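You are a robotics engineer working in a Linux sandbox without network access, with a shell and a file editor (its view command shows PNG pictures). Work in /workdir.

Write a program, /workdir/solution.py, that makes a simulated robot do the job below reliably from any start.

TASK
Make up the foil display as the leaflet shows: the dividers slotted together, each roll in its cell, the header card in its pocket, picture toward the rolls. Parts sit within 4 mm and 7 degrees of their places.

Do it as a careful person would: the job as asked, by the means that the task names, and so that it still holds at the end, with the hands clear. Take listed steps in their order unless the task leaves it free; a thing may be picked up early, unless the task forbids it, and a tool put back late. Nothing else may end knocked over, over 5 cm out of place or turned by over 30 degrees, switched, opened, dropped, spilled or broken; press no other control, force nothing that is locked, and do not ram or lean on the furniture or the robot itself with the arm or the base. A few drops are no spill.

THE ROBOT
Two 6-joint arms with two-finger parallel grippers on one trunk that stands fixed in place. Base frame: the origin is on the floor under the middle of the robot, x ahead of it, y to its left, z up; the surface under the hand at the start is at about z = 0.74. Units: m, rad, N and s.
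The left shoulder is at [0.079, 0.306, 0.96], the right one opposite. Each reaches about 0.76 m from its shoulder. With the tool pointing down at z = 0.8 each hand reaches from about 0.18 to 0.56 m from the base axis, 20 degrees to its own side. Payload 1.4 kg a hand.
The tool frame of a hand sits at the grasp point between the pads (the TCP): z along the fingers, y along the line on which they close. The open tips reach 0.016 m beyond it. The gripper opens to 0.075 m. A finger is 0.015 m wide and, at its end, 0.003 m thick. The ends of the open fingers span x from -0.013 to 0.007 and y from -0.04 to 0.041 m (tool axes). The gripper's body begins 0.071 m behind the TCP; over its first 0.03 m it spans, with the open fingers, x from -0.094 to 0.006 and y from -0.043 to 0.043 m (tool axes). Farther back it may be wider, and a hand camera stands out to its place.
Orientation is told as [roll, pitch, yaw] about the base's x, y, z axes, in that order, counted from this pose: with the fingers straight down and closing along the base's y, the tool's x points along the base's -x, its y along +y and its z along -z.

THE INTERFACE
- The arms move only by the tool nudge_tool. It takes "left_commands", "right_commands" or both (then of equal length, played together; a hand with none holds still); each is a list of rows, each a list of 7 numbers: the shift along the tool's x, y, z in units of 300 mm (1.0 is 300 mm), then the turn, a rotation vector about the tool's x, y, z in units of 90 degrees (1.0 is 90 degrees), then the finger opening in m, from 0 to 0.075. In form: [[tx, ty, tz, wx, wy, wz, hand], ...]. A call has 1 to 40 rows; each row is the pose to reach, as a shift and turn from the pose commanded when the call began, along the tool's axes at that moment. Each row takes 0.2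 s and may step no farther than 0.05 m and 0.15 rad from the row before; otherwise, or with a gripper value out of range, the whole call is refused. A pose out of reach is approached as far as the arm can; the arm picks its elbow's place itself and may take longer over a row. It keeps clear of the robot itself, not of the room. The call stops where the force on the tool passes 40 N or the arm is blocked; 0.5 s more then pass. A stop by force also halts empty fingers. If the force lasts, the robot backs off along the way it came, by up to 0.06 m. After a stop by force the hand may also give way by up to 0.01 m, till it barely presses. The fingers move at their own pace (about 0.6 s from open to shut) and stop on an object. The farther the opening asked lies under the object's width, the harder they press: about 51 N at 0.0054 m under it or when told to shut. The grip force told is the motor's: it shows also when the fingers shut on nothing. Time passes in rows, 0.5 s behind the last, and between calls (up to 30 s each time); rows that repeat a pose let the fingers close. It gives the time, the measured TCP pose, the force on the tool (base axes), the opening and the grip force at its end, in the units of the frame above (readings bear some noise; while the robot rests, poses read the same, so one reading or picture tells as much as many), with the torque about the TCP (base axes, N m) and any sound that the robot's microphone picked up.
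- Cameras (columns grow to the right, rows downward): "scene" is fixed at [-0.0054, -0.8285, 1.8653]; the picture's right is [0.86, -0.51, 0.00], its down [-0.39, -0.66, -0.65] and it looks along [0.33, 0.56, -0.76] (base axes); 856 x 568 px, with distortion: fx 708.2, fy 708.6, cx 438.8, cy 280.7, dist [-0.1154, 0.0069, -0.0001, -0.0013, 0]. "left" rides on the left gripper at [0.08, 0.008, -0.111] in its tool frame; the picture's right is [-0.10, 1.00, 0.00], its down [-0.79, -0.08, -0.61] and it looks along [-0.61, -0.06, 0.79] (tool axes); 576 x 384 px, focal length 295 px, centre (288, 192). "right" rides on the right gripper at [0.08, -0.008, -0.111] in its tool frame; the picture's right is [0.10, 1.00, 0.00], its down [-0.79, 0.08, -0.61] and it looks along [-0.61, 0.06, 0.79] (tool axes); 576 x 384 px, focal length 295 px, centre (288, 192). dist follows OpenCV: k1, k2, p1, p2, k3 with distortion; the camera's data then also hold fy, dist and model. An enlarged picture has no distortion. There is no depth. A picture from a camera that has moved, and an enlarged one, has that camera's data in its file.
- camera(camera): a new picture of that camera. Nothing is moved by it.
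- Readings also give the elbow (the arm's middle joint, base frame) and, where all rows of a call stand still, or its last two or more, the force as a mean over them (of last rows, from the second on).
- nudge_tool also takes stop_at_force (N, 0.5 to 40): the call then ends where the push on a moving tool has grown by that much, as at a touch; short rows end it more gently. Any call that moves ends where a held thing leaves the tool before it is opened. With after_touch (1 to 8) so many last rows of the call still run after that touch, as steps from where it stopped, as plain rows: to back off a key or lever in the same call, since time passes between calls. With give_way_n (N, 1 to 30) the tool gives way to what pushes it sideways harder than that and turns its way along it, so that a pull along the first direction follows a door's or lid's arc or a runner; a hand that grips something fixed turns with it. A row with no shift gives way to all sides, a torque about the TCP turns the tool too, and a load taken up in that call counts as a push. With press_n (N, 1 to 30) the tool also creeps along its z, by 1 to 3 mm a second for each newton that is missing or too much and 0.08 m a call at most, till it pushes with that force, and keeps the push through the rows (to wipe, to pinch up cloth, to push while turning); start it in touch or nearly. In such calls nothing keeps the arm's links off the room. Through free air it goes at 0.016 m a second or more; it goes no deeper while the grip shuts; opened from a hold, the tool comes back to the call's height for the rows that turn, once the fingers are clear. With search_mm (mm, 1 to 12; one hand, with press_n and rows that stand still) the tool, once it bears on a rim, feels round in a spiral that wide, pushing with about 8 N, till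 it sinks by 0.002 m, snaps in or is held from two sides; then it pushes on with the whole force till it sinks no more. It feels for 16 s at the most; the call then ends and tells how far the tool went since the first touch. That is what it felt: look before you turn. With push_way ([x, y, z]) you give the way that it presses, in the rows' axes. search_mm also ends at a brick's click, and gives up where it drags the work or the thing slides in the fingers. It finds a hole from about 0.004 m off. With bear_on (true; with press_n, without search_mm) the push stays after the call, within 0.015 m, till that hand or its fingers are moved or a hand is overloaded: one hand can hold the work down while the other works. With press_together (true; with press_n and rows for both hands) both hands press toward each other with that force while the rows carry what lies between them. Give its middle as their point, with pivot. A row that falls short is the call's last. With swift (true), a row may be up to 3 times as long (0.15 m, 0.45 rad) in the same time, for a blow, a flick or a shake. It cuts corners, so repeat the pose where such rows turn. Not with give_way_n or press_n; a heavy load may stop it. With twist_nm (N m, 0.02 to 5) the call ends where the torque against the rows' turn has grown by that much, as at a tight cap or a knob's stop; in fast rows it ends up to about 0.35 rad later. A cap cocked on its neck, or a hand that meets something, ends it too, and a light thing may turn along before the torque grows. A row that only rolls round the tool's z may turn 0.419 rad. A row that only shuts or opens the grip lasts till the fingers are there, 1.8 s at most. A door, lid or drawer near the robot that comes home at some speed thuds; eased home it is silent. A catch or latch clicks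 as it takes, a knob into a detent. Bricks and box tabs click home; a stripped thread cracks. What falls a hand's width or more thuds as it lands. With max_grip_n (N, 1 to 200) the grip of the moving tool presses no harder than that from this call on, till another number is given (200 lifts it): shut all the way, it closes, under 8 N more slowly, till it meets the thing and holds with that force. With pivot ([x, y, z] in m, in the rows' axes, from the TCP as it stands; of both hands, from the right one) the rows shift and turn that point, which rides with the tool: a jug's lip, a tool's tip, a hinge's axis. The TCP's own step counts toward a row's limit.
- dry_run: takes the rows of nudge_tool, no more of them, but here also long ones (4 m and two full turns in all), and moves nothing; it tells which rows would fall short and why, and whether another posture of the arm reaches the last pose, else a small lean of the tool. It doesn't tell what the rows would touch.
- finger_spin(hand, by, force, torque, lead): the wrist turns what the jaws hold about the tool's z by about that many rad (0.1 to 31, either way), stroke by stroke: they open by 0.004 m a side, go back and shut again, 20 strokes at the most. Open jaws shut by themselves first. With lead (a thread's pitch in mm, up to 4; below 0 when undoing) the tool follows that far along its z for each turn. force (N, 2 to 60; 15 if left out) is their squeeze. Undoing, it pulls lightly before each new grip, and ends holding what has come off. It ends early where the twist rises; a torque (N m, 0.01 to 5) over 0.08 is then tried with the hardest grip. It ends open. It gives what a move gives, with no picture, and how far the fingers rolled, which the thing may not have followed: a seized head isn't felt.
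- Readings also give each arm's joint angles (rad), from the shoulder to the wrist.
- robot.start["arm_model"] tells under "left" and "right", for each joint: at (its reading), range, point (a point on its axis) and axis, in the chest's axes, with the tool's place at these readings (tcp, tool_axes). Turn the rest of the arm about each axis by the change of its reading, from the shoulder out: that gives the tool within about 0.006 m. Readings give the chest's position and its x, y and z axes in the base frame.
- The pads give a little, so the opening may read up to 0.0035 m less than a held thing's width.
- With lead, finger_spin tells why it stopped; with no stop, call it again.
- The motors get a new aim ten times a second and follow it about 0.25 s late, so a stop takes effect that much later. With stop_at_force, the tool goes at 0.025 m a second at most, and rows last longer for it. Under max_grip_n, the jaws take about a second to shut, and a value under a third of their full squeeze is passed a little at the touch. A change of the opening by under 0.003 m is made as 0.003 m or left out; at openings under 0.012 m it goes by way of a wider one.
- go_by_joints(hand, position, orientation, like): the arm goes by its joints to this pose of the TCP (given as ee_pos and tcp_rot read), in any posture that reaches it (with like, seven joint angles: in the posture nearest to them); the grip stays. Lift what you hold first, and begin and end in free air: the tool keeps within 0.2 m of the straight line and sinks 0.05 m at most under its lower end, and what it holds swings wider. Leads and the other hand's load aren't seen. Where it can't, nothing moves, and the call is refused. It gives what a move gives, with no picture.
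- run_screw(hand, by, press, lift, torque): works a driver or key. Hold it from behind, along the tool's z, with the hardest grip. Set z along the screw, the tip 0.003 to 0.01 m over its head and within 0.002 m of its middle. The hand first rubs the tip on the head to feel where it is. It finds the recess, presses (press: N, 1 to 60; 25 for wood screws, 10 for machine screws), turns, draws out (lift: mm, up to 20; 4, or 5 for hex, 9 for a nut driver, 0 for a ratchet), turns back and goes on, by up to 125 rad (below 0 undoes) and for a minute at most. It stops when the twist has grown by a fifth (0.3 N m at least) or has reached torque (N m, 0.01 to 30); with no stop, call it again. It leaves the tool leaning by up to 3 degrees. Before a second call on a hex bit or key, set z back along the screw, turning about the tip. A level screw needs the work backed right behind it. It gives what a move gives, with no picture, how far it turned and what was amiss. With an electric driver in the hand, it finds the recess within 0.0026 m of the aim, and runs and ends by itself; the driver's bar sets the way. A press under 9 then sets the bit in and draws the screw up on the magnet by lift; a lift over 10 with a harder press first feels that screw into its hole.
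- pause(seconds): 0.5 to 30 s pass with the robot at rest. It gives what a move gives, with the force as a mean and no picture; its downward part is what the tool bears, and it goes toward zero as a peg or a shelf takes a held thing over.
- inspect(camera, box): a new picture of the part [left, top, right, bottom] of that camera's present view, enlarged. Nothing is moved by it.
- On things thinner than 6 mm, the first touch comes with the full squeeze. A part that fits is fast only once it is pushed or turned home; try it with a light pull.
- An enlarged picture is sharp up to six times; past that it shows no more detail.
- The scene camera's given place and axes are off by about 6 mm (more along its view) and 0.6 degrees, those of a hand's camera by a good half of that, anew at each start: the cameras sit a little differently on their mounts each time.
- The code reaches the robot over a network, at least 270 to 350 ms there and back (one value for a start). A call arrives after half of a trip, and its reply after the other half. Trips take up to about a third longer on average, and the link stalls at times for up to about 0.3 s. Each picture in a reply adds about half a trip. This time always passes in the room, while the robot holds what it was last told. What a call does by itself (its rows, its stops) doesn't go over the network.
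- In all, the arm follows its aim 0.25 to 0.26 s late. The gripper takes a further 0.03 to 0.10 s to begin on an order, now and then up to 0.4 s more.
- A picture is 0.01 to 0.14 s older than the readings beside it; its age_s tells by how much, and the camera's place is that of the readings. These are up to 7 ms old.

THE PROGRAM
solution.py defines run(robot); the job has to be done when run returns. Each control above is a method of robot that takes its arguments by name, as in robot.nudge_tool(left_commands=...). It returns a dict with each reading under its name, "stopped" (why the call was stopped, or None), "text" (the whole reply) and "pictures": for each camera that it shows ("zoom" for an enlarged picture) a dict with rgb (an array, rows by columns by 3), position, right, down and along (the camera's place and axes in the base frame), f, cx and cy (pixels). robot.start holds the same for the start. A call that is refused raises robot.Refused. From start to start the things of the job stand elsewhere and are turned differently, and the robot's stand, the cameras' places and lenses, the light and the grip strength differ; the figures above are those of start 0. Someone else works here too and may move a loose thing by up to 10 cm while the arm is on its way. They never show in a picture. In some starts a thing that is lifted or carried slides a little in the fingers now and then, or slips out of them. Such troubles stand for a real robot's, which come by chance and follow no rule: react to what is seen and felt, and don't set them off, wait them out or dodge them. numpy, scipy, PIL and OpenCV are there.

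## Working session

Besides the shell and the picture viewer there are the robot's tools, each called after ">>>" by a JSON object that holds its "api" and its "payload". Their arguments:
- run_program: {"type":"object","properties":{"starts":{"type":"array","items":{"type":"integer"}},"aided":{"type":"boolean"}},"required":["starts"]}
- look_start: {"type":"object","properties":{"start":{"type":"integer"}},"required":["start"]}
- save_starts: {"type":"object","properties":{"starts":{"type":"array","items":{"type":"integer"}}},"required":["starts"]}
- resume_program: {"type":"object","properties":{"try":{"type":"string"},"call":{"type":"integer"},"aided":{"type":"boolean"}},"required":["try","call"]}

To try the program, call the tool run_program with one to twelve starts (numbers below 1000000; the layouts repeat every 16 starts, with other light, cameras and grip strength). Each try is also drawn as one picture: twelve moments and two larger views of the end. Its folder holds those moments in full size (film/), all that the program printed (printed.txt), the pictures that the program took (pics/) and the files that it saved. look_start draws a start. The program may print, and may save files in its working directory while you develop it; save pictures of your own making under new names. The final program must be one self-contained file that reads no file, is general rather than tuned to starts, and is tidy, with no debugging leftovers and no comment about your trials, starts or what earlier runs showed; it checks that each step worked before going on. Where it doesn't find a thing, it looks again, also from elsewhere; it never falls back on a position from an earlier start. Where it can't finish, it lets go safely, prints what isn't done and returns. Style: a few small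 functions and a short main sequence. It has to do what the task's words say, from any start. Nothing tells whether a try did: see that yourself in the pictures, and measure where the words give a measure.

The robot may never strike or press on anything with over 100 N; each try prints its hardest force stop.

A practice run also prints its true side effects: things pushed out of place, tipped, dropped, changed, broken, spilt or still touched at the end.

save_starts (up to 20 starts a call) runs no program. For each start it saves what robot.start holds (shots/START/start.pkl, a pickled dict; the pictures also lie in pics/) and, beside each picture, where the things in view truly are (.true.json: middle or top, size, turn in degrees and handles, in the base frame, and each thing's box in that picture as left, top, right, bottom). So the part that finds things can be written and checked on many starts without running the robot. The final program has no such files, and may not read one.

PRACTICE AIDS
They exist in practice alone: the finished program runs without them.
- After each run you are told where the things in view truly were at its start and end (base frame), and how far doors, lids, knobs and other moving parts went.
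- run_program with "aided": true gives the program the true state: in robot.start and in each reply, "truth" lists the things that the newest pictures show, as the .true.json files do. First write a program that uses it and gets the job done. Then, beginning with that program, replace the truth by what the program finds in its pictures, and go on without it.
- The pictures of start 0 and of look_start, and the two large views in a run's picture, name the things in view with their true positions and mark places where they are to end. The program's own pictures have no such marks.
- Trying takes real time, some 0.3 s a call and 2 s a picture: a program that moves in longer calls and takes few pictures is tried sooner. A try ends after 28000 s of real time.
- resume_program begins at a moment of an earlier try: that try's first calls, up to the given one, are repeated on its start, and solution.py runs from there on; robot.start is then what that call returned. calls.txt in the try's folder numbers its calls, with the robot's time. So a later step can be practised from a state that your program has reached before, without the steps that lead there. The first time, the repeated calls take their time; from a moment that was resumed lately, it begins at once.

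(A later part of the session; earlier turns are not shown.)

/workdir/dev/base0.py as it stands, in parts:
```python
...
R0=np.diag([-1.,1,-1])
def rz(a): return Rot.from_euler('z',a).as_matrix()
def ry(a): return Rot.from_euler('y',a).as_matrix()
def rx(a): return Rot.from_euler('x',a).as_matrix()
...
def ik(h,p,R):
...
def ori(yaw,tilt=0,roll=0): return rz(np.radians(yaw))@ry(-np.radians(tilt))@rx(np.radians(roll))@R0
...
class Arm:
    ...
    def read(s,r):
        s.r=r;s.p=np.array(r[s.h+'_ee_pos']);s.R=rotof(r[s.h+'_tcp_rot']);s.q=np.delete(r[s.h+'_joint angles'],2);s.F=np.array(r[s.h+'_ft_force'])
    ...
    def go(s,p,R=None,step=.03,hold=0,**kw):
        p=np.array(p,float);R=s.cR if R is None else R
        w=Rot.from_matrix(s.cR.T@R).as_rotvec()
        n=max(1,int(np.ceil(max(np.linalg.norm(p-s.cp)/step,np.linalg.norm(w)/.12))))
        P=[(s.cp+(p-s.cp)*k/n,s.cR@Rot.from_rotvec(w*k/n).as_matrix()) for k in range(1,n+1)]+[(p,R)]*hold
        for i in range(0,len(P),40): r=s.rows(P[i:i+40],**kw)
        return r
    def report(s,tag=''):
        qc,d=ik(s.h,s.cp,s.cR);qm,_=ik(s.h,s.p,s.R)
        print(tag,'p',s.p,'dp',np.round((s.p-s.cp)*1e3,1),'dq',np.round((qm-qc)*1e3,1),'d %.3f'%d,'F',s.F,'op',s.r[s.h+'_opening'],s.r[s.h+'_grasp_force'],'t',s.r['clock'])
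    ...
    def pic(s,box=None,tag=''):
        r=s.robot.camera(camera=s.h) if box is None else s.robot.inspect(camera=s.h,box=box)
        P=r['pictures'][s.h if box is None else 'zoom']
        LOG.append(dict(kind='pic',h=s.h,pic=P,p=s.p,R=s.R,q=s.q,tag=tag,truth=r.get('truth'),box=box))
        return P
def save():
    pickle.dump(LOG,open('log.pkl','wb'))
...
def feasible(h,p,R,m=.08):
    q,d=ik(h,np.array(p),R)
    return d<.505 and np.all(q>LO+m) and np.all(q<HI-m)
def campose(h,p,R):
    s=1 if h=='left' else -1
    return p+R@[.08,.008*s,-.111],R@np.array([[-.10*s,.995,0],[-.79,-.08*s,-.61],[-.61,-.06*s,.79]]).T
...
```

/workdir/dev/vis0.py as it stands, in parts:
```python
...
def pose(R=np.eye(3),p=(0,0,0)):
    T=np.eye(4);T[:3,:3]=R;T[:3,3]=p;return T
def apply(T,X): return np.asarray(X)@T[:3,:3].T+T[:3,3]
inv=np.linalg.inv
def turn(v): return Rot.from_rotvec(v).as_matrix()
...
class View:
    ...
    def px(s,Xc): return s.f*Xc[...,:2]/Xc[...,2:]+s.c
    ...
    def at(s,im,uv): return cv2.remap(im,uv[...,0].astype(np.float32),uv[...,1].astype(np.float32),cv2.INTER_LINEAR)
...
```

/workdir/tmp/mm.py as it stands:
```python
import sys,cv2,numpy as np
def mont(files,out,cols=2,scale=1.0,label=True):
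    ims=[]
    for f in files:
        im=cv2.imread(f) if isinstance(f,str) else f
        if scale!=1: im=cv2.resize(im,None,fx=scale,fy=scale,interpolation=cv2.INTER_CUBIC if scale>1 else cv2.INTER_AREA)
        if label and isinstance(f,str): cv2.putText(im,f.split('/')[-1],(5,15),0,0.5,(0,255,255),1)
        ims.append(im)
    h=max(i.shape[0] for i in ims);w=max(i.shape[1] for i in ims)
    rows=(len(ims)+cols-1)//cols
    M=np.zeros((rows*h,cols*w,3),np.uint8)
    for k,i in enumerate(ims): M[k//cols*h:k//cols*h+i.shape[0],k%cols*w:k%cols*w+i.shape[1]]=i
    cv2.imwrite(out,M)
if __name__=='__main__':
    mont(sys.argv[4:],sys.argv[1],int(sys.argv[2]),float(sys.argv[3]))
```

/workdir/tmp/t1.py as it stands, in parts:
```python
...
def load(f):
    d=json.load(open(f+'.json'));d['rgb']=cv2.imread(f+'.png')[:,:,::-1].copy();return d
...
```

```bash
cd /workdir; cat > tmp/t8.py <<'E'
import sys;sys.path[:0]=['dev','tmp']
from vis0 import *
from base0 import ik,fk,rz,ry,rx,R0
from scipy.optimize import least_squares
np.set_printoptions(precision=2,suppress=True,linewidth=170)
out=pickle.load(open('tmp/e3fit2.pkl','rb'))
def frames(h,q):
    s=1 if h=='left' else -1
    R=rz(-s*q[0]);p=np.array([.06,.3*s,.96])+R@[.02,0,0];J=[(np.array([.06,.3*s,.96]),np.array([0,0,-s])),(p,R[:,1])]
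    R=R@ry(q[1]);p=p+R@[0,0,.264];J.append((p,R[:,1]))
    R=R@ry(q[2]-np.pi/2);p=p+R@[.245,0,.06];J.append((p,R[:,1]))
    R=R@ry(q[3]-np.pi/2);p=p+R@[0,0,-.074];J.append((p,s*R[:,0]))
    R=R@rx(s*(q[4]-np.pi/2));J.append((p,s*R[:,2]));R=R@rz(s*q[5])
    return pose(R@R0,p+R@[-.044,0,-.1663]),J
def torque(h,q):
    T,J=frames(h,q)
    ms=[((J[1][0]+J[2][0])/2,1.2,1),((J[2][0]+J[3][0])/2,.9,2),((J[3][0]+J[4][0])/2,.45,3),(apply(T,[-.04,0,-.11]),.9,5)]
    return np.array([sum(np.cross(c-p,[0,0,-9.81*m])@a for c,m,k in ms if k>=j) for j,(p,a) in enumerate(J)])
def run(rows,use,show=True):
    h=rows[0][0]['h']
    Q=[ik(h,l['p'],l['R'])[0] for l,*_ in rows];TQ=[torque(h,q) for q in Q]
    M=inv(pose(rows[0][0]['R'],rows[0][0]['p']))@rows[0][4]
    sig=np.r_[[.05]*6,[.003]*3,[.005]*3,[.02,.02,.02,.05,.1,.1],[.0005,.0005,.008],[.003]*3,[.01]*3]*use+1e-9
    def res(x,raw=False):
        x=x*sig;o=[]
        for (l,T,T0,qq,Tc),q,tq in zip(rows,Q,TQ):
            C=pose(turn(x[24:27]),x[21:24])@frames(h,q+x[:6]+x[12:18]*tq)[0]@M@pose(turn(x[9:12]),x[6:9])
            B=T0@pose(turn([0,0,x[20]]),[x[18],x[19],0])
            E=inv(B)@C@inv(Tc)@T
            o.append(np.r_[E[:3,3]/.001,Rot.from_matrix(E[:3,:3]).as_rotvec()/.004])
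        return np.array(o) if raw else np.r_[np.ravel(o),x/sig]
    r=least_squares(res,np.zeros(27),loss='soft_l1')
    o=res(r.x,True);x=r.x*sig*1e3
    print(h,'rms mm',o[:,:3].std(0),'deg',np.degrees(o[:,3:].std(0)*.004),'dq',x[:6],'cam',x[6:12],'k',x[12:18],'base',x[21:])
    return o
for st in out:
  for h in('left','right'):
    rows=[r for r in out[st] if r[0]['h']==h and r[3]>.7 and r[0]['tag']=='big']
    print(st,h,len(rows))
    run(rows,np.r_[[1]*6,[1]*6,[0]*6,[1]*3,[0]*6])
    run(rows,np.r_[[1]*6,[1]*6,[1]*6,[1]*3,[0]*6])
    run(rows,np.r_[[1]*6,[5]*6,[1]*6,[1]*3,[0]*6])
    run(rows,np.r_[[1]*6,[5]*6,[1]*6,[1]*3,[3]*6])
E
python3 tmp/t8.py
```

```text
8 left 14
left rms mm [1.22 1.3  1.42] deg [0.09 0.1  0.29] dq [-18.31  35.5  -36.57  75.45  27.23  44.25] cam [ 0.54  5.1   6.02  3.69  0.18 -0.47] k [ 0. -0. -0. -0.  0. -0.] base [ 0. -0.  0. -0.  0.  0.]
left rms mm [1.04 1.25 0.87] deg [0.15 0.18 0.26] dq [-20.02  87.87 -32.19  73.75  28.45  42.41] cam [ 0.8   7.24  3.25  7.19 -1.24 -1.73] k [  0.    -3.79  -4.31  -8.39 -64.65   9.03] base [-0.  0.  0. -0. -0. -0.]
left rms mm [1.07 1.24 0.87] deg [0.16 0.17 0.25] dq [-20.27  90.08 -27.77  65.71  28.36  34.6 ] cam [ 0.17  9.16  1.96  9.98  2.36 -7.51] k [  0.    -4.03  -3.45 -17.29 -85.47   8.46] base [ 0. -0. -0.  0. -0. -0.]
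left rms mm [1.17 1.04 0.61] deg [0.1  0.09 0.26] dq [-29.41   2.51   4.71  71.43  16.67  38.22] cam [-0.89  0.79  7.62  5.25  3.32 -6.87] k [ -0.    -0.31  -1.69  -2.18 -37.18   9.55] base [ 8.76  7.34 -3.83 13.42 -2.16 -8.11]
8 right 14
right rms mm [0.68 0.61 0.51] deg [0.09 0.08 0.24] dq [-20.48   4.68  -8.1   22.2  -36.21  -2.9 ] cam [ 0.58 -0.79  9.18  3.91 -1.5  -1.45] k [ 0. -0. -0. -0. -0.  0.] base [-0. -0. -0. -0. -0.  0.]
right rms mm [0.57 0.6  0.48] deg [0.1  0.1  0.23] dq [-20.41  12.7  -12.22  17.7  -36.    -3.94] cam [ 0.69  0.17  7.98  5.19 -0.98 -1.12] k [ -0.    -0.59   1.31  -2.02 -27.44   5.1 ] base [-0. -0.  0.  0. -0. -0.]
right rms mm [0.56 0.61 0.47] deg [0.1  0.1  0.23] dq [-20.8    9.92 -11.1   21.37 -36.35  -1.78] cam [ 0.73 -0.74  9.05  5.55 -1.07 -1.76] k [ -0.    -0.48   0.48   1.2  -22.65   5.18] base [-0. -0.  0.  0. -0.  0.]
right rms mm [0.43 0.5  0.37] deg [0.09 0.08 0.23] dq [-32.11   6.83   2.69  13.24 -47.19  -6.54] cam [ 0.58 -2.27 10.03  3.95  0.67 -1.84] k [  0.    -1.02   0.6   -2.25 -15.04   5.47] base [  1.78  -3.73  -0.47 -11.88  -3.41  -6.27]
7 left 14
left rms mm [1.05 1.11 0.88] deg [0.11 0.12 0.27] dq [-15.24  20.56 -21.43  53.3    3.02 -22.36] cam [-2.87  2.66  2.23  0.52 -6.15 -1.93] k [-0.  0. -0. -0. -0.  0.] base [ 0. -0.  0.  0.  0.  0.]
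left rms mm [0.78 0.94 0.74] deg [0.12 0.16 0.25] dq [-16.43  45.61 -39.91  51.1    4.04 -25.58] cam [-2.75  4.01  0.46  3.28 -8.88 -2.41] k [  0.    -1.42   1.43   3.   -59.35   9.07] base [ 0. -0.  0. -0.  0. -0.]
left rms mm [0.76 0.93 0.73] deg [0.15 0.15 0.25] dq [-16.73  48.34 -39.35  45.35   4.03 -24.  ] cam [ -2.25   5.35  -0.55   4.62 -11.7   -0.34] k [ -0.    -1.65   2.46  -2.79 -71.41   8.59] base [-0. -0.  0. -0.  0. -0.]
left rms mm [0.75 0.86 0.54] deg [0.09 0.11 0.26] dq [-18.72   2.2  -15.03  42.94  -5.99 -18.86] cam [-3.08  0.61  3.04  1.3  -9.53  0.04] k [  0.    -0.06   3.45   1.65 -36.62   8.31] base [ 4.76 10.05 -1.22 12.35  0.23 -3.18]
7 right 14
right rms mm [0.76 1.14 1.11] deg [0.13 0.14 0.25] dq [ 13.1  -21.88  29.39 -34.56  20.53  29.7 ] cam [ 1.82 -1.87 -0.03  6.01 -9.77 -5.79] k [ 0. -0. -0.  0.  0.  0.] base [-0. -0.  0.  0. -0.  0.]
right rms mm [0.66 0.85 0.91] deg [0.13 0.16 0.25] dq [ 13.16 -57.81  12.87 -37.67  20.4   30.51] cam [ 1.46 -1.38  0.11  6.01 -9.99 -5.48] k [ -0.     2.74   6.79 -19.78  16.4   -5.99] base [ 0. -0. -0.  0.  0.  0.]
right rms mm [0.7  0.84 0.89] deg [0.14 0.15 0.25] dq [ 12.82 -61.02  13.21 -32.76  20.    30.24] cam [  2.62  -2.61   1.22   6.78 -14.76  -2.79] k [ -0.     2.91   5.78 -17.14  16.36  -5.45] base [-0. -0.  0.  0. -0. -0.]
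right rms mm [0.66 0.62 0.63] deg [0.1  0.12 0.24] dq [ -5.55   5.72   4.47 -28.58   8.83  25.71] cam [  1.62   0.41  -0.47   8.66 -10.88  -1.19] k [ -0.     0.28  -0.93 -10.26   0.19  -7.07] base [  2.53  -3.66  -1.65  -4.96 -14.03   3.77]
22 left 13
left rms mm [1.29 2.   1.04] deg [0.14 0.12 0.2 ] dq [-58.13  39.69 -49.21 104.14 -75.69 -43.1 ] cam [ 5.12 -1.74 -0.96  4.28 -2.28 -2.67] k [-0.  0.  0. -0.  0.  0.] base [-0. -0.  0. -0. -0. -0.]
left rms mm [1.09 1.9  0.66] deg [0.17 0.23 0.19] dq [-59.44  93.77 -38.9  111.06 -75.02 -58.43] cam [ 4.15 -0.08 -2.68  6.03 -3.79 -3.66] k [  0.    -3.41  -8.81   5.27 -50.74   1.29] base [-0.  0.  0. -0.  0.  0.]
left rms mm [1.07 1.89 0.68] deg [0.2  0.2  0.18] dq [-58.81  94.09 -34.16 105.6  -74.61 -51.3 ] cam [  5.56   0.8   -3.53   7.48 -10.04   1.78] k [ -0.    -3.51  -8.69   0.23 -60.65   0.7 ] base [ 0. -0. -0.  0.  0. -0.]
left rms mm [0.96 1.98 0.71] deg [0.12 0.12 0.2 ] dq [-38.77   3.34 -12.67 123.7  -73.45 -34.77] cam [ 4.68 -2.12 -1.82  4.36 -4.81  3.39] k [ -0.     0.6   -7.76  11.04 -25.84   1.08] base [ 3.97  4.35 -9.12  2.47  9.3   1.31]
22 right 14
right rms mm [1.09 1.47 0.86] deg [0.26 0.16 0.15] dq [-9.21 -1.61  4.18  5.59  2.12 32.67] cam [-1.39  0.97  5.17  3.39 -0.04  0.84] k [ 0. -0. -0. -0.  0.  0.] base [ 0. -0. -0.  0. -0. -0.]
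right rms mm [1.05 1.46 0.86] deg [0.26 0.17 0.14] dq [-9.05  2.34  6.42  1.87  2.23 33.  ] cam [-1.41  1.97  4.    4.1  -0.16  0.75] k [  0.    -0.27   0.31  -9.6  -27.37  -3.57] base [0. 0. 0. 0. 0. 0.]
right rms mm [1.05 1.46 0.86] deg [0.26 0.16 0.14] dq [-9.08 -2.17  7.33  2.89  2.13 27.23] cam [-0.84  1.5   4.93  4.93 -3.39  5.39] k [  0.    -0.09   0.25  -7.74 -25.46  -3.27] base [-0.  0. -0. -0. -0. -0.]
right rms mm [1.02 1.42 0.79] deg [0.25 0.16 0.14] dq [-18.28  -7.69  11.59  -3.87  -6.37  23.53] cam [-0.91 -0.95  7.2   4.32 -2.43  5.32] k [  0.    -0.04   1.86  -7.96 -10.91  -3.93] base [ 2.8  -3.27  1.97 -6.99 -4.73  0.69]
```

```bash
cd /workdir; cat > dev/e4.py <<'E'
def aim(h,target,dist,az,tilt):
    R=ori(az,tilt);c,C=campose(h,np.zeros(3),R);d=R@[-np.sin(.33),0,np.cos(.33)]
    return np.array(target)-d*dist-c,R
def run(robot):
    A={h:Arm(robot,h) for h in('left','right')};L,Rr=A['left'],A['right']
    L.open=Rr.open=.003
    for h,t,dist,az,tilt in [('left',(.48,.26,.76),.45,0,15),('left',(.48,0,.76),.45,-35,15),('left',(.48,.26,.76),.35,0,15),
        ('right',(.48,0,.76),.45,35,15),('right',(.40,-.25,.8),.36,8,0),('right',(.58,-.15,.8),.40,15,20),('right',(.58,-.33,.8),.40,-5,20)]:
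        p,R=aim(h,t,dist,az,tilt)
        if not feasible(h,p,R): print('infeasible',h,t,ik(h,p,R))
        A[h].go(p,R,hold=1);A[h].pic()
        if h=='right' and t[1]<0: A[h].pic([144,0,432,192])
    save()
E
python3 - <<'E'
exec(open('/workdir/dev/base0.py').read());exec(open('/workdir/dev/e4.py').read())
for h,t,dist,az,tilt in [('left',(.48,.26,.76),.45,0,15),('left',(.48,0,.76),.45,-35,15),('left',(.48,.26,.76),.35,0,15),
        ('right',(.48,0,.76),.45,35,15),('right',(.40,-.25,.8),.36,8,0),('right',(.58,-.15,.8),.40,15,20),('right',(.58,-.33,.8),.40,-5,20)]:
    p,R=aim(h,t,dist,az,tilt);print(p,ik(h,p,R),feasible(h,p,R))
E
```

```text
[0.335 0.252 1.047] (array([ 0.1732, -0.0136,  1.5576,  1.3396,  1.6154,  0.1674]), np.float64(0.4083025611713702)) True
[0.3566 0.0766 1.047 ] (array([0.6455, 0.3626, 1.1104, 1.4069, 1.5798, 0.0335]), np.float64(0.468167275666296)) True
[0.3908 0.252  0.964 ] (array([0.1443, 0.1629, 1.6996, 1.0199, 1.608 , 0.1395]), np.float64(0.38486610982826325)) True
[ 0.3566 -0.0766  1.047 ] (array([0.6455, 0.3626, 1.1104, 1.4069, 1.5798, 0.0335]), np.float64(0.468167275666296)) True
[ 0.3626 -0.2472  1.0296] (array([0.1687, 0.3327, 1.2366, 1.5722, 1.5708, 0.029 ]), np.float64(0.4535172618681112)) False
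[ 0.4445 -0.178   1.0343] (array([0.309 , 0.391 , 1.1341, 1.2677, 1.5869, 0.0444]), np.float64(0.4655530497543632)) True
[ 0.4431 -0.31    1.0343] (array([-0.0235,  0.301 ,  1.2573,  1.2349,  1.5926,  0.0599]), np.float64(0.4509474313530318)) True
```

```bash
cd /workdir; sed -i 's/(.40,-.25,.8),.36,8,0)/(.40,-.25,.8),.36,8,5)/' dev/e4.py; cat dev/base0.py dev/e4.py > solution.py
```

```text
(no output)
```

>>> {"api": "run_program", "payload": {"starts": [0,2,3,5,9,14], "aided": true}}

```text
start 0: the program ran to its end; ended at 20 s after 17 calls; force stops 0; side effects: none; picture: runs/007_start0/film.png
truly, at the start (base frame, m): display box middle [0.467, -0.068, 0.762], turned -76.0 degrees; slotted divider middle [0.436, 0.237, 0.766], turned -94.0 degrees; slotted divider middle [0.481, 0.233, 0.766], turned -94.0 degrees; slotted divider middle [0.526, 0.23, 0.766], turned -94.0 degrees; slotted divider middle [0.571, 0.227, 0.766], turned -94.0 degrees; header card middle [0.613, 0.224, 0.821], turned -94.0 degrees; gold foil roll middle [0.456, -0.346, 0.772], turned -104.0 degrees; silver foil roll middle [0.386, -0.201, 0.772], turned -101.0 degrees; orange foil roll middle [0.628, -0.21, 0.772], turned -84.0 degrees; red foil roll middle [0.331, -0.389, 0.772], turned -82.0 degrees; pink foil roll middle [0.608, -0.15, 0.772], turned -75.0 degrees; purple foil roll middle [0.545, -0.216, 0.772], turned -58.0 degrees; blue foil roll middle [0.311, -0.168, 0.772], turned -101.0 degrees; green foil roll middle [0.596, -0.386, 0.772], turned -122.0 degrees; black foil roll middle [0.45, -0.208, 0.772], turned -118.0 degrees; small letter t block middle [0.37, 0.49, 0.752], turned -98.0 degrees
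truly, at the end (base frame, m): display box middle [0.467, -0.068, 0.762], turned -76.0 degrees; slotted divider middle [0.436, 0.237, 0.766], turned -94.0 degrees; slotted divider middle [0.481, 0.233, 0.766], turned -94.0 degrees; slotted divider middle [0.526, 0.23, 0.766], turned -94.0 degrees; slotted divider middle [0.571, 0.227, 0.766], turned -94.0 degrees; header card middle [0.613, 0.224, 0.821], turned -94.0 degrees; gold foil roll middle [0.456, -0.346, 0.772], turned -104.0 degrees; silver foil roll middle [0.386, -0.201, 0.772], turned -101.0 degrees; orange foil roll middle [0.628, -0.21, 0.772], turned -84.0 degrees; red foil roll middle [0.331, -0.389, 0.772], turned -82.0 degrees; pink foil roll middle [0.608, -0.15, 0.772], turned -75.0 degrees; purple foil roll middle [0.545, -0.216, 0.772], turned -58.0 degrees; blue foil roll middle [0.311, -0.168, 0.772], turned -101.0 degrees; green foil roll middle [0.596, -0.386, 0.772], turned -122.0 degrees; black foil roll middle [0.45, -0.208, 0.772], turned -118.0 degrees; slotted rest middle [0.526, 0.23, 0.749], turned -94.0 degrees

start 2: the program ran to its end; ended at 21 s after 17 calls; force stops 0; side effects: none; picture: runs/007_start2/film.png
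truly, at the start (base frame, m): display box middle [0.492, -0.02, 0.762], turned -126.0 degrees; slotted divider middle [0.465, 0.206, 0.766], turned -98.0 degrees; slotted divider middle [0.509, 0.2, 0.766], turned -98.0 degrees; slotted divider middle [0.554, 0.193, 0.766], turned -98.0 degrees; slotted divider middle [0.598, 0.187, 0.766], turned -98.0 degrees; header card middle [0.64, 0.181, 0.821], turned -98.0 degrees; gold foil roll middle [0.519, -0.313, 0.772], turned -112.0 degrees; silver foil roll middle [0.355, -0.126, 0.772], turned -119.0 degrees; orange foil roll middle [0.616, -0.237, 0.772], turned -83.0 degrees; red foil roll middle [0.328, -0.201, 0.772], turned -96.0 degrees; pink foil roll middle [0.666, -0.041, 0.772], turned -101.0 degrees; purple foil roll middle [0.423, -0.161, 0.772], turned -110.0 degrees; blue foil roll middle [0.384, -0.243, 0.772], turned -95.0 degrees; green foil roll middle [0.594, -0.331, 0.772], turned -54.0 degrees; black foil roll middle [0.643, -0.138, 0.772], turned -58.0 degrees; small letter t block middle [0.42, 0.54, 0.752], turned -98.0 degrees
truly, at the end (base frame, m): display box middle [0.492, -0.02, 0.762], turned -126.0 degrees; slotted divider middle [0.465, 0.206, 0.766], turned -98.0 degrees; slotted divider middle [0.509, 0.2, 0.766], turned -98.0 degrees; slotted divider middle [0.554, 0.193, 0.766], turned -98.0 degrees; slotted divider middle [0.598, 0.187, 0.766], turned -98.0 degrees; header card middle [0.64, 0.181, 0.821], turned -98.0 degrees; gold foil roll middle [0.519, -0.313, 0.772], turned -112.0 degrees; silver foil roll middle [0.355, -0.126, 0.772], turned -119.0 degrees; orange foil roll middle [0.616, -0.237, 0.772], turned -83.0 degrees; red foil roll middle [0.328, -0.201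, 0.772], turned -96.0 degrees; pink foil roll middle [0.666, -0.041, 0.772], turned -101.0 degrees; purple foil roll middle [0.423, -0.161, 0.772], turned -110.0 degrees; blue foil roll middle [0.384, -0.243, 0.772], turned -95.0 degrees; green foil roll middle [0.594, -0.331, 0.772], turned -54.0 degrees; black foil roll middle [0.643, -0.138, 0.772], turned -58.0 degrees; slotted rest middle [0.554, 0.193, 0.749], turned -98.0 degrees

start 3: the program ran to its end; ended at 22 s after 17 calls; force stops 0; side effects: none; picture: runs/007_start3/film.png
truly, at the start (base frame, m): display box middle [0.493, 0.035, 0.762], turned -63.0 degrees; slotted divider middle [0.455, 0.201, 0.766], turned -70.0 degrees; slotted divider middle [0.498, 0.216, 0.766], turned -70.0 degrees; slotted divider middle [0.54, 0.231, 0.766], turned -70.0 degrees; slotted divider middle [0.583, 0.246, 0.766], turned -70.0 degrees; header card middle [0.623, 0.26, 0.821], turned -70.0 degrees; gold foil roll middle [0.5, -0.251, 0.772], turned -115.0 degrees; silver foil roll middle [0.396, -0.11, 0.772], turned -94.0 degrees; orange foil roll middle [0.678, -0.136, 0.772], turned -95.0 degrees; red foil roll middle [0.416, -0.269, 0.772], turned -76.0 degrees; pink foil roll middle [0.601, -0.165, 0.772], turned -125.0 degrees; purple foil roll middle [0.529, -0.166, 0.772], turned -87.0 degrees; blue foil roll middle [0.414, -0.205, 0.772], turned -98.0 degrees; green foil roll middle [0.699, -0.232, 0.772], turned -110.0 degrees; black foil roll middle [0.46, -0.094, 0.772], turned -81.0 degrees; small letter t block middle [0.42, 0.59, 0.752], turned -98.0 degrees
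truly, at the end (base frame, m): display box middle [0.493, 0.035, 0.762], turned -63.0 degrees; slotted divider middle [0.455, 0.201, 0.766], turned -70.0 degrees; slotted divider middle [0.498, 0.216, 0.766], turned -70.0 degrees; slotted divider middle [0.54, 0.231, 0.766], turned -70.0 degrees; slotted divider middle [0.583, 0.246, 0.766], turned -70.0 degrees; header card middle [0.623, 0.26, 0.821], turned -70.0 degrees; gold foil roll middle [0.5, -0.251, 0.772], turned -115.0 degrees; silver foil roll middle [0.396, -0.11, 0.772], turned -94.0 degrees; orange foil roll middle [0.678, -0.136, 0.772], turned -95.0 degrees; red foil roll middle [0.416, -0.269, 0.772], turned -76.0 degrees; pink foil roll middle [0.601, -0.165, 0.772], turned -125.0 degrees; purple foil roll middle [0.529, -0.166, 0.772], turned -87.0 degrees; blue foil roll middle [0.414, -0.205, 0.772], turned -98.0 degrees; green foil roll middle [0.699, -0.232, 0.772], turned -110.0 degrees; black foil roll middle [0.46, -0.094, 0.772], turned -81.0 degrees; slotted rest middle [0.54, 0.231, 0.749], turned -70.0 degrees

start 5: the program ran to its end; ended at 21 s after 17 calls; force stops 0; side effects: none; picture: runs/007_start5/film.png
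truly, at the start (base frame, m): display box middle [0.532, 0.051, 0.762], turned -79.0 degrees; slotted divider middle [0.438, 0.202, 0.766], turned -64.0 degrees; slotted divider middle [0.478, 0.222, 0.766], turned -64.0 degrees; slotted divider middle [0.519, 0.242, 0.766], turned -64.0 degrees; slotted divider middle [0.559, 0.262, 0.766], turned -64.0 degrees; header card middle [0.597, 0.28, 0.821], turned -64.0 degrees; gold foil roll middle [0.5, -0.304, 0.772], turned -88.0 degrees; silver foil roll middle [0.543, -0.071, 0.772], turned -71.0 degrees; orange foil roll middle [0.607, -0.217, 0.772], turned -70.0 degrees; red foil roll middle [0.406, -0.304, 0.772], turned -91.0 degrees; pink foil roll middle [0.474, -0.093, 0.772], turned -119.0 degrees; purple foil roll middle [0.414, -0.174, 0.772], turned -64.0 degrees; blue foil roll middle [0.329, -0.123, 0.772], turned -94.0 degrees; green foil roll middle [0.594, -0.363, 0.772], turned -114.0 degrees; black foil roll middle [0.612, -0.072, 0.772], turned -62.0 degrees; small letter t block middle [0.42, 0.54, 0.752], turned -98.0 degrees
truly, at the end (base frame, m): display box middle [0.532, 0.051, 0.762], turned -79.0 degrees; slotted divider middle [0.438, 0.202, 0.766], turned -64.0 degrees; slotted divider middle [0.478, 0.222, 0.766], turned -64.0 degrees; slotted divider middle [0.519, 0.242, 0.766], turned -64.0 degrees; slotted divider middle [0.559, 0.262, 0.766], turned -64.0 degrees; header card middle [0.597, 0.28, 0.821], turned -64.0 degrees; gold foil roll middle [0.5, -0.304, 0.772], turned -88.0 degrees; silver foil roll middle [0.543, -0.071, 0.772], turned -71.0 degrees; orange foil roll middle [0.607, -0.217, 0.772], turned -70.0 degrees; red foil roll middle [0.406, -0.304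, 0.772], turned -91.0 degrees; pink foil roll middle [0.474, -0.093, 0.772], turned -119.0 degrees; purple foil roll middle [0.414, -0.174, 0.772], turned -64.0 degrees; blue foil roll middle [0.329, -0.123, 0.772], turned -94.0 degrees; green foil roll middle [0.594, -0.363, 0.772], turned -114.0 degrees; black foil roll middle [0.612, -0.072, 0.772], turned -62.0 degrees; slotted rest middle [0.519, 0.242, 0.749], turned -64.0 degrees

start 9: the program ran to its end; ended at 21 s after 17 calls; force stops 0; side effects: none; picture: runs/007_start9/film.png
truly, at the start (base frame, m): display box middle [0.447, -0.025, 0.762], turned -125.0 degrees; slotted divider middle [0.313, 0.302, 0.766], turned -116.0 degrees; slotted divider middle [0.353, 0.282, 0.766], turned -116.0 degrees; slotted divider middle [0.394, 0.263, 0.766], turned -116.0 degrees; slotted divider middle [0.434, 0.243, 0.766], turned -116.0 degrees; header card middle [0.473, 0.225, 0.821], turned -116.0 degrees; gold foil roll middle [0.488, -0.353, 0.772], turned -76.0 degrees; silver foil roll middle [0.391, -0.158, 0.772], turned -93.0 degrees; orange foil roll middle [0.566, -0.25, 0.772], turned -76.0 degrees; red foil roll middle [0.285, -0.312, 0.772], turned -67.0 degrees; pink foil roll middle [0.583, -0.05, 0.772], turned -118.0 degrees; purple foil roll middle [0.578, -0.163, 0.772], turned -68.0 degrees; blue foil roll middle [0.299, -0.222, 0.772], turned -98.0 degrees; green foil roll middle [0.662, -0.225, 0.772], turned -64.0 degrees; black foil roll middle [0.461, -0.181, 0.772], turned -118.0 degrees; small letter t block middle [0.37, 0.54, 0.752], turned -98.0 degrees
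truly, at the end (base frame, m): display box middle [0.447, -0.025, 0.762], turned -125.0 degrees; slotted divider middle [0.313, 0.302, 0.766], turned -116.0 degrees; slotted divider middle [0.353, 0.282, 0.766], turned -116.0 degrees; slotted divider middle [0.394, 0.263, 0.766], turned -116.0 degrees; slotted divider middle [0.434, 0.243, 0.766], turned -116.0 degrees; header card middle [0.473, 0.225, 0.821], turned -116.0 degrees; gold foil roll middle [0.488, -0.353, 0.772], turned -76.0 degrees; silver foil roll middle [0.391, -0.158, 0.772], turned -93.0 degrees; orange foil roll middle [0.566, -0.25, 0.772], turned -76.0 degrees; red foil roll middle [0.285, -0.312, 0.772], turned -67.0 degrees; pink foil roll middle [0.583, -0.05, 0.772], turned -118.0 degrees; purple foil roll middle [0.578, -0.163, 0.772], turned -68.0 degrees; blue foil roll middle [0.299, -0.222, 0.772], turned -98.0 degrees; green foil roll middle [0.662, -0.225, 0.772], turned -64.0 degrees; black foil roll middle [0.461, -0.181, 0.772], turned -118.0 degrees; slotted rest middle [0.394, 0.263, 0.749], turned -116.0 degrees

start 14: the program ran to its end; ended at 21 s after 17 calls; force stops 0; side effects: none; picture: runs/007_start14/film.png
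truly, at the start (base frame, m): display box middle [0.578, 0.012, 0.762], turned -117.0 degrees; slotted divider middle [0.418, 0.285, 0.766], turned -119.0 degrees; slotted divider middle [0.458, 0.263, 0.766], turned -119.0 degrees; slotted divider middle [0.497, 0.241, 0.766], turned -119.0 degrees; slotted divider middle [0.536, 0.22, 0.766], turned -119.0 degrees; header card middle [0.574, 0.199, 0.821], turned -119.0 degrees; gold foil roll middle [0.532, -0.343, 0.772], turned -117.0 degrees; silver foil roll middle [0.367, -0.155, 0.772], turned -114.0 degrees; orange foil roll middle [0.705, -0.119, 0.772], turned -86.0 degrees; red foil roll middle [0.365, -0.244, 0.772], turned -95.0 degrees; pink foil roll middle [0.645, -0.141, 0.772], turned -74.0 degrees; purple foil roll middle [0.609, -0.244, 0.772], turned -91.0 degrees; blue foil roll middle [0.47, -0.252, 0.772], turned -62.0 degrees; green foil roll middle [0.672, -0.286, 0.772], turned -96.0 degrees; black foil roll middle [0.518, -0.175, 0.772], turned -105.0 degrees; slotted rest middle [0.497, 0.241, 0.749], turned -119.0 degrees
truly, at the end (base frame, m): display box middle [0.578, 0.012, 0.762], turned -117.0 degrees; slotted divider middle [0.418, 0.285, 0.766], turned -119.0 degrees; slotted divider middle [0.458, 0.263, 0.766], turned -119.0 degrees; slotted divider middle [0.497, 0.241, 0.766], turned -119.0 degrees; slotted divider middle [0.536, 0.22, 0.766], turned -119.0 degrees; header card middle [0.574, 0.199, 0.821], turned -119.0 degrees; gold foil roll middle [0.532, -0.343, 0.772], turned -117.0 degrees; silver foil roll middle [0.367, -0.155, 0.772], turned -114.0 degrees; orange foil roll middle [0.705, -0.119, 0.772], turned -86.0 degrees; red foil roll middle [0.365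, -0.244, 0.772], turned -95.0 degrees; pink foil roll middle [0.645, -0.141, 0.772], turned -74.0 degrees; purple foil roll middle [0.609, -0.244, 0.772], turned -91.0 degrees; blue foil roll middle [0.47, -0.252, 0.772], turned -62.0 degrees; green foil roll middle [0.672, -0.286, 0.772], turned -96.0 degrees; black foil roll middle [0.518, -0.175, 0.772], turned -105.0 degrees; slotted rest middle [0.497, 0.241, 0.749], turned -119.0 degrees
```

```bash
cd /workdir; ls runs/007_start0/pics | grep png | tr '\n' ' '; python3 - <<'E'
import sys;sys.path.insert(0,'tmp')
from mm import mont
import pickle
ims=[]
for st in(2,14):
    L=[l for l in pickle.load(open(f'runs/007_start{st}/log.pkl','rb')) if l['kind']=='pic']
    ims+=[L[i]['pic']['rgb'][:,:,::-1].copy() for i in(0,1,3,4,6,7)]
mont(ims,'tmp/a.png',3)
E
```

```text
000_left.png 000_right.png 000_scene.png 002_left.png 004_left.png 007_left.png 010_right.png 012_right.png 013_zoom.png 016_right.png 017_zoom.png 019_right.png 020_zoom.png 
```

View /workdir/tmp/a.png

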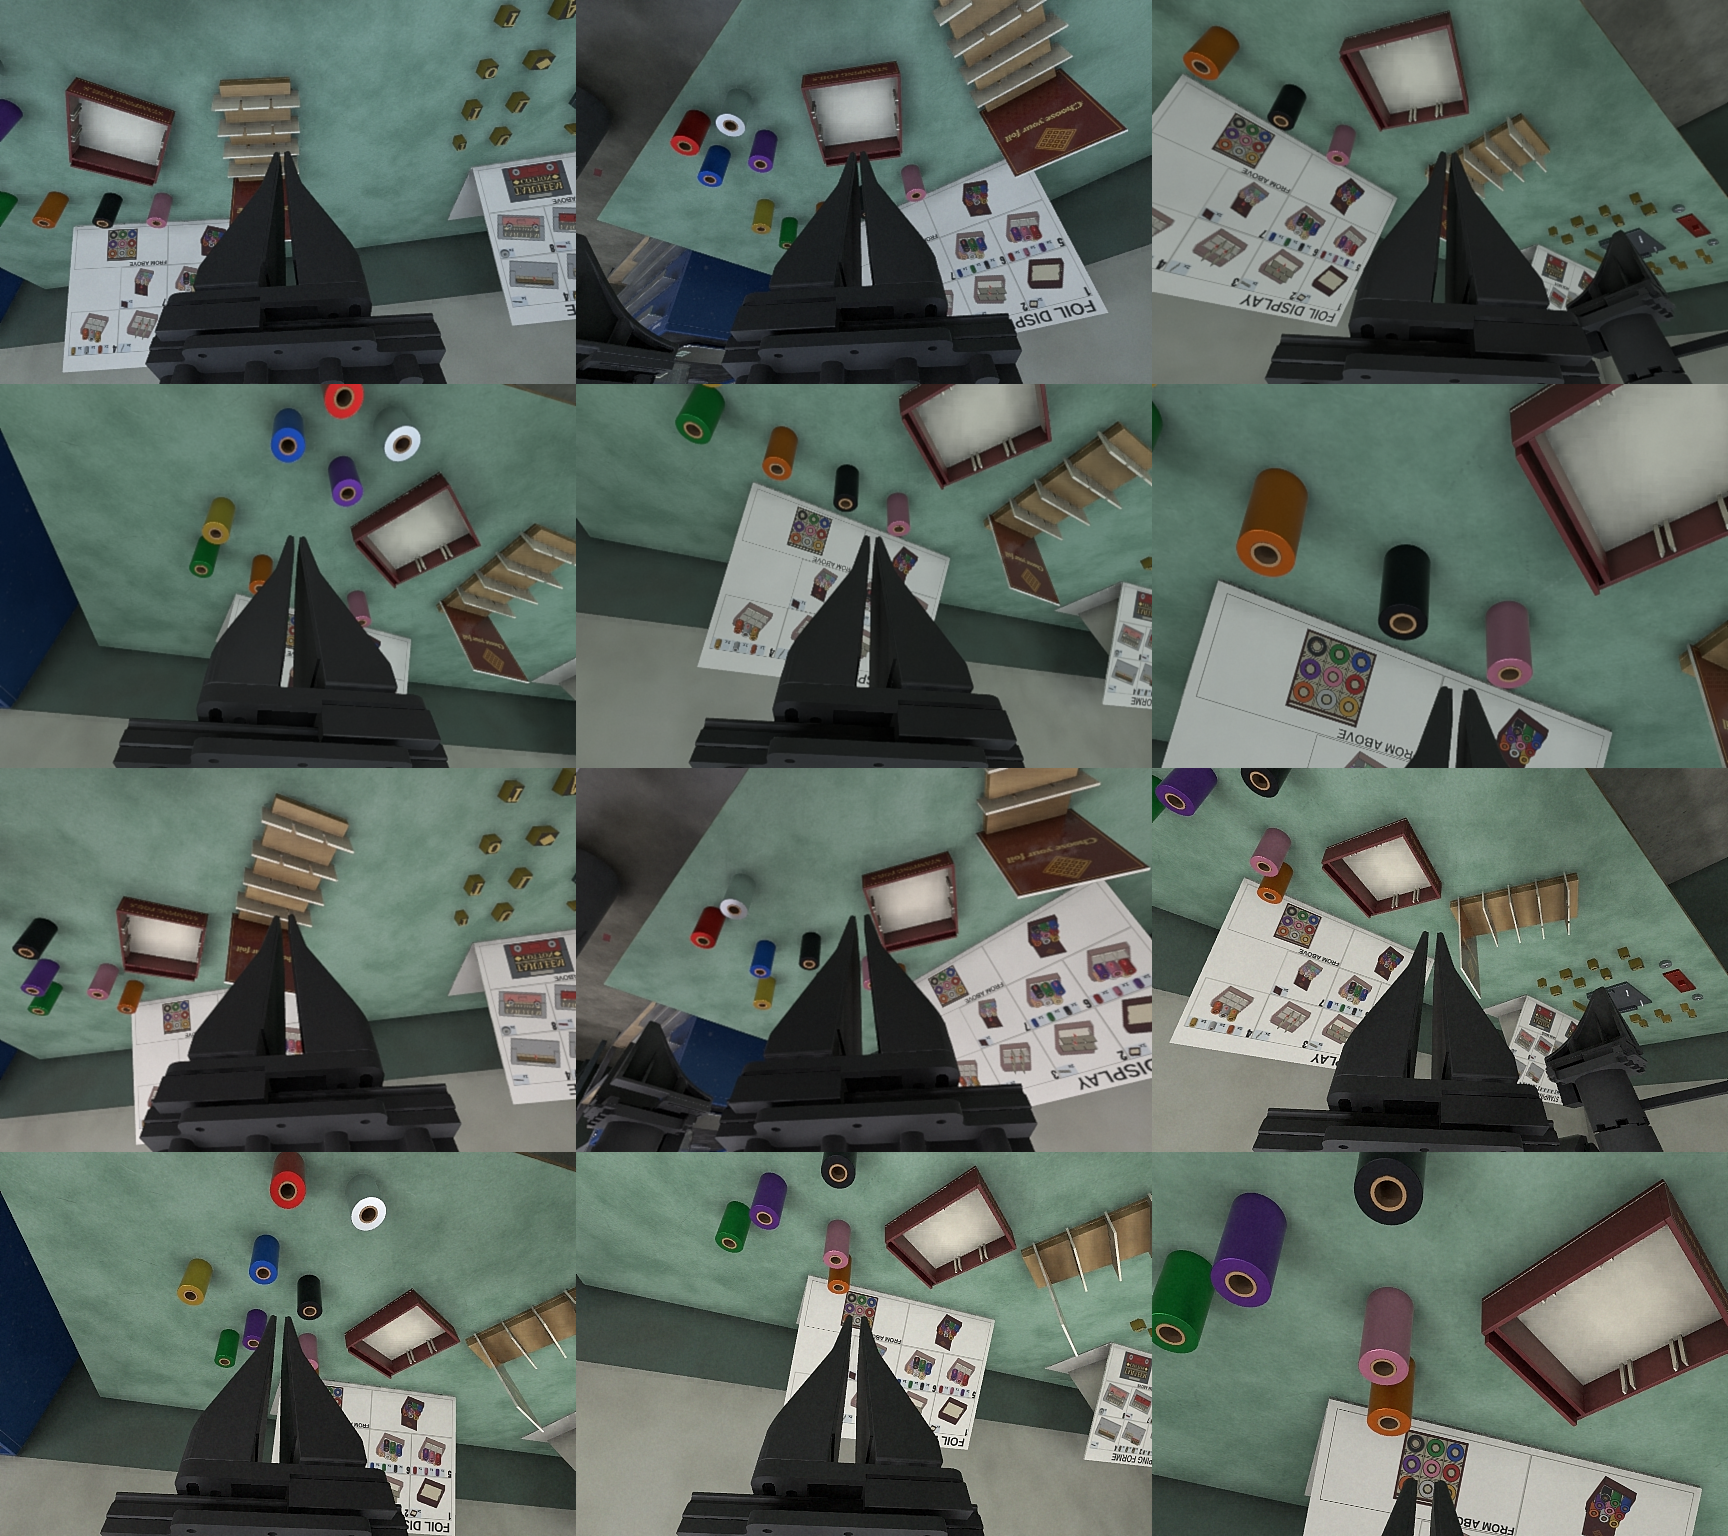

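```bash
cd /workdir; cat > dev/e5.py <<'E'
def run(robot):
    A={h:Arm(robot,h) for h in('left','right')};L,Rr=A['left'],A['right']
    Rr.open=.003
    R=ori(75,68);p=np.array([.36,-.10,.90])
    print(ik('right',p,R))
    Rr.go(p,R,hold=1)
    for yaw,op in((-15,.02),(-105,.02),(-105,.075)):
        L.open=op;L.go([.42 if yaw==-15 else .385,.16,.87],ori(yaw),hold=4);L.report();Rr.pic([120,0,456,224]);Rr.pic()
    save()
E
cat dev/base0.py dev/e5.py > solution.py
```

```text
(no output)
```

>>> {"api": "run_program", "payload": {"starts": [2], "aided": true}}

```text
start 2: the program ran to its end; ended at 17 s after 10 calls; force stops 0; side effects: none; picture: runs/008_start2/film.png
truly, at the start (base frame, m): display box middle [0.492, -0.02, 0.762], turned -126.0 degrees; slotted divider middle [0.465, 0.206, 0.766], turned -98.0 degrees; slotted divider middle [0.509, 0.2, 0.766], turned -98.0 degrees; slotted divider middle [0.554, 0.193, 0.766], turned -98.0 degrees; slotted divider middle [0.598, 0.187, 0.766], turned -98.0 degrees; header card middle [0.64, 0.181, 0.821], turned -98.0 degrees; gold foil roll middle [0.519, -0.313, 0.772], turned -112.0 degrees; silver foil roll middle [0.355, -0.126, 0.772], turned -119.0 degrees; orange foil roll middle [0.616, -0.237, 0.772], turned -83.0 degrees; red foil roll middle [0.328, -0.201, 0.772], turned -96.0 degrees; pink foil roll middle [0.666, -0.041, 0.772], turned -101.0 degrees; purple foil roll middle [0.423, -0.161, 0.772], turned -110.0 degrees; blue foil roll middle [0.384, -0.243, 0.772], turned -95.0 degrees; green foil roll middle [0.594, -0.331, 0.772], turned -54.0 degrees; black foil roll middle [0.643, -0.138, 0.772], turned -58.0 degrees; small letter t block middle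 [0.42, 0.54, 0.752], turned -98.0 degrees
truly, at the end (base frame, m): display box middle [0.492, -0.02, 0.762], turned -126.0 degrees; slotted divider middle [0.465, 0.206, 0.766], turned -98.0 degrees; slotted divider middle [0.509, 0.2, 0.766], turned -98.0 degrees; slotted divider middle [0.554, 0.193, 0.766], turned -98.0 degrees; slotted divider middle [0.598, 0.187, 0.766], turned -98.0 degrees; header card middle [0.64, 0.181, 0.821], turned -98.0 degrees; gold foil roll middle [0.519, -0.313, 0.772], turned -112.0 degrees; silver foil roll middle [0.355, -0.126, 0.772], turned -119.0 degrees; orange foil roll middle [0.616, -0.237, 0.772], turned -83.0 degrees; red foil roll middle [0.328, -0.201, 0.772], turned -96.0 degrees; pink foil roll middle [0.666, -0.041, 0.772], turned -101.0 degrees; purple foil roll middle [0.423, -0.161, 0.772], turned -110.0 degrees; blue foil roll middle [0.384, -0.243, 0.772], turned -95.0 degrees; green foil roll middle [0.594, -0.331, 0.772], turned -54.0 degrees; black foil roll middle [0.643, -0.138, 0.772], turned -58.0 degrees; slotted rest middle [0.554, 0.193, 0.749], turned -98.0 degrees
(array([ 0.2482,  0.0475,  2.5215, -0.3069,  0.628 , -0.5901]), np.float64(0.21552449020552514))
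 p [0.4214 0.1598 0.8695] dp [ 1.4 -0.2 -0.5] dq [-0.3 -1.   2.5 -8.6 -0.3 -5.5] d 0.437 F [-2.6  2.3 -1.3] op 0.0199 0.1 t 7.5
 p [0.3835 0.1608 0.8693] dp [-1.5  0.8 -0.7] dq [-0.2  6.4 -5.8 10.8 -0.1 10.4] d 0.374 F [ 2.  -1.   0.4] op 0.0199 0.1 t 12.9
 p [0.3837 0.1607 0.8693] dp [-1.3  0.7 -0.7] dq [-0.4  5.  -3.9  8.1 -0.5  8.2] d 0.374 F [ 1.1 -1.  -0.3] op 0.0749 0.1 t 16.0
```

```bash
cd /workdir; cat > tmp/t9.py <<'E'
import sys;sys.path[:0]=['dev','tmp']
from vis0 import *
from mm import mont
LOG=pickle.load(open('runs/008_start2/log.pkl','rb'))
ims=[];last=None
for l in LOG:
    if l['kind']=='move' and l['h']=='left': last=l
    if l['kind']=='pic' and l['box'] is None:
        v=View(l['pic']);T=pose(last['R'],last['p']);k=len(ims)
        # rectify onto tool plane facing the camera
        a=np.arange(-.15,.13,.0005);z=np.arange(-.26,.03,.0005)
        A,Z=np.meshgrid(a,z)
        X=np.stack([A,0*A,Z],-1) if k==0 else np.stack([0*A-.003,A,Z],-1)
        im=v.at(v.rgb,v.px(apply(inv(v.T)@T,X)))[:,:,::-1]
        im=(255*(im/255.)**.55).astype(np.uint8).copy()
        for g in range(-14,13,2):
            x=int((g/100+.15)/.0005);cv2.line(im,(x,0),(x,len(z)),(0,255,255) if g==0 else (120,160,160),1);cv2.putText(im,str(g*10),(x+1,10),0,.35,(0,0,255),1)
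        for g in range(-24,3,2):
            y=int((g/100+.26)/.0005);cv2.line(im,(0,y),(len(a),y),(0,255,255) if g==0 else (120,160,160),1);cv2.putText(im,str(g*10),(0,y-1),0,.35,(0,0,255),1)
        ims.append(im)
mont(ims,'tmp/a.png',3)
E
python3 tmp/t9.py
```

```text
(no output)
```

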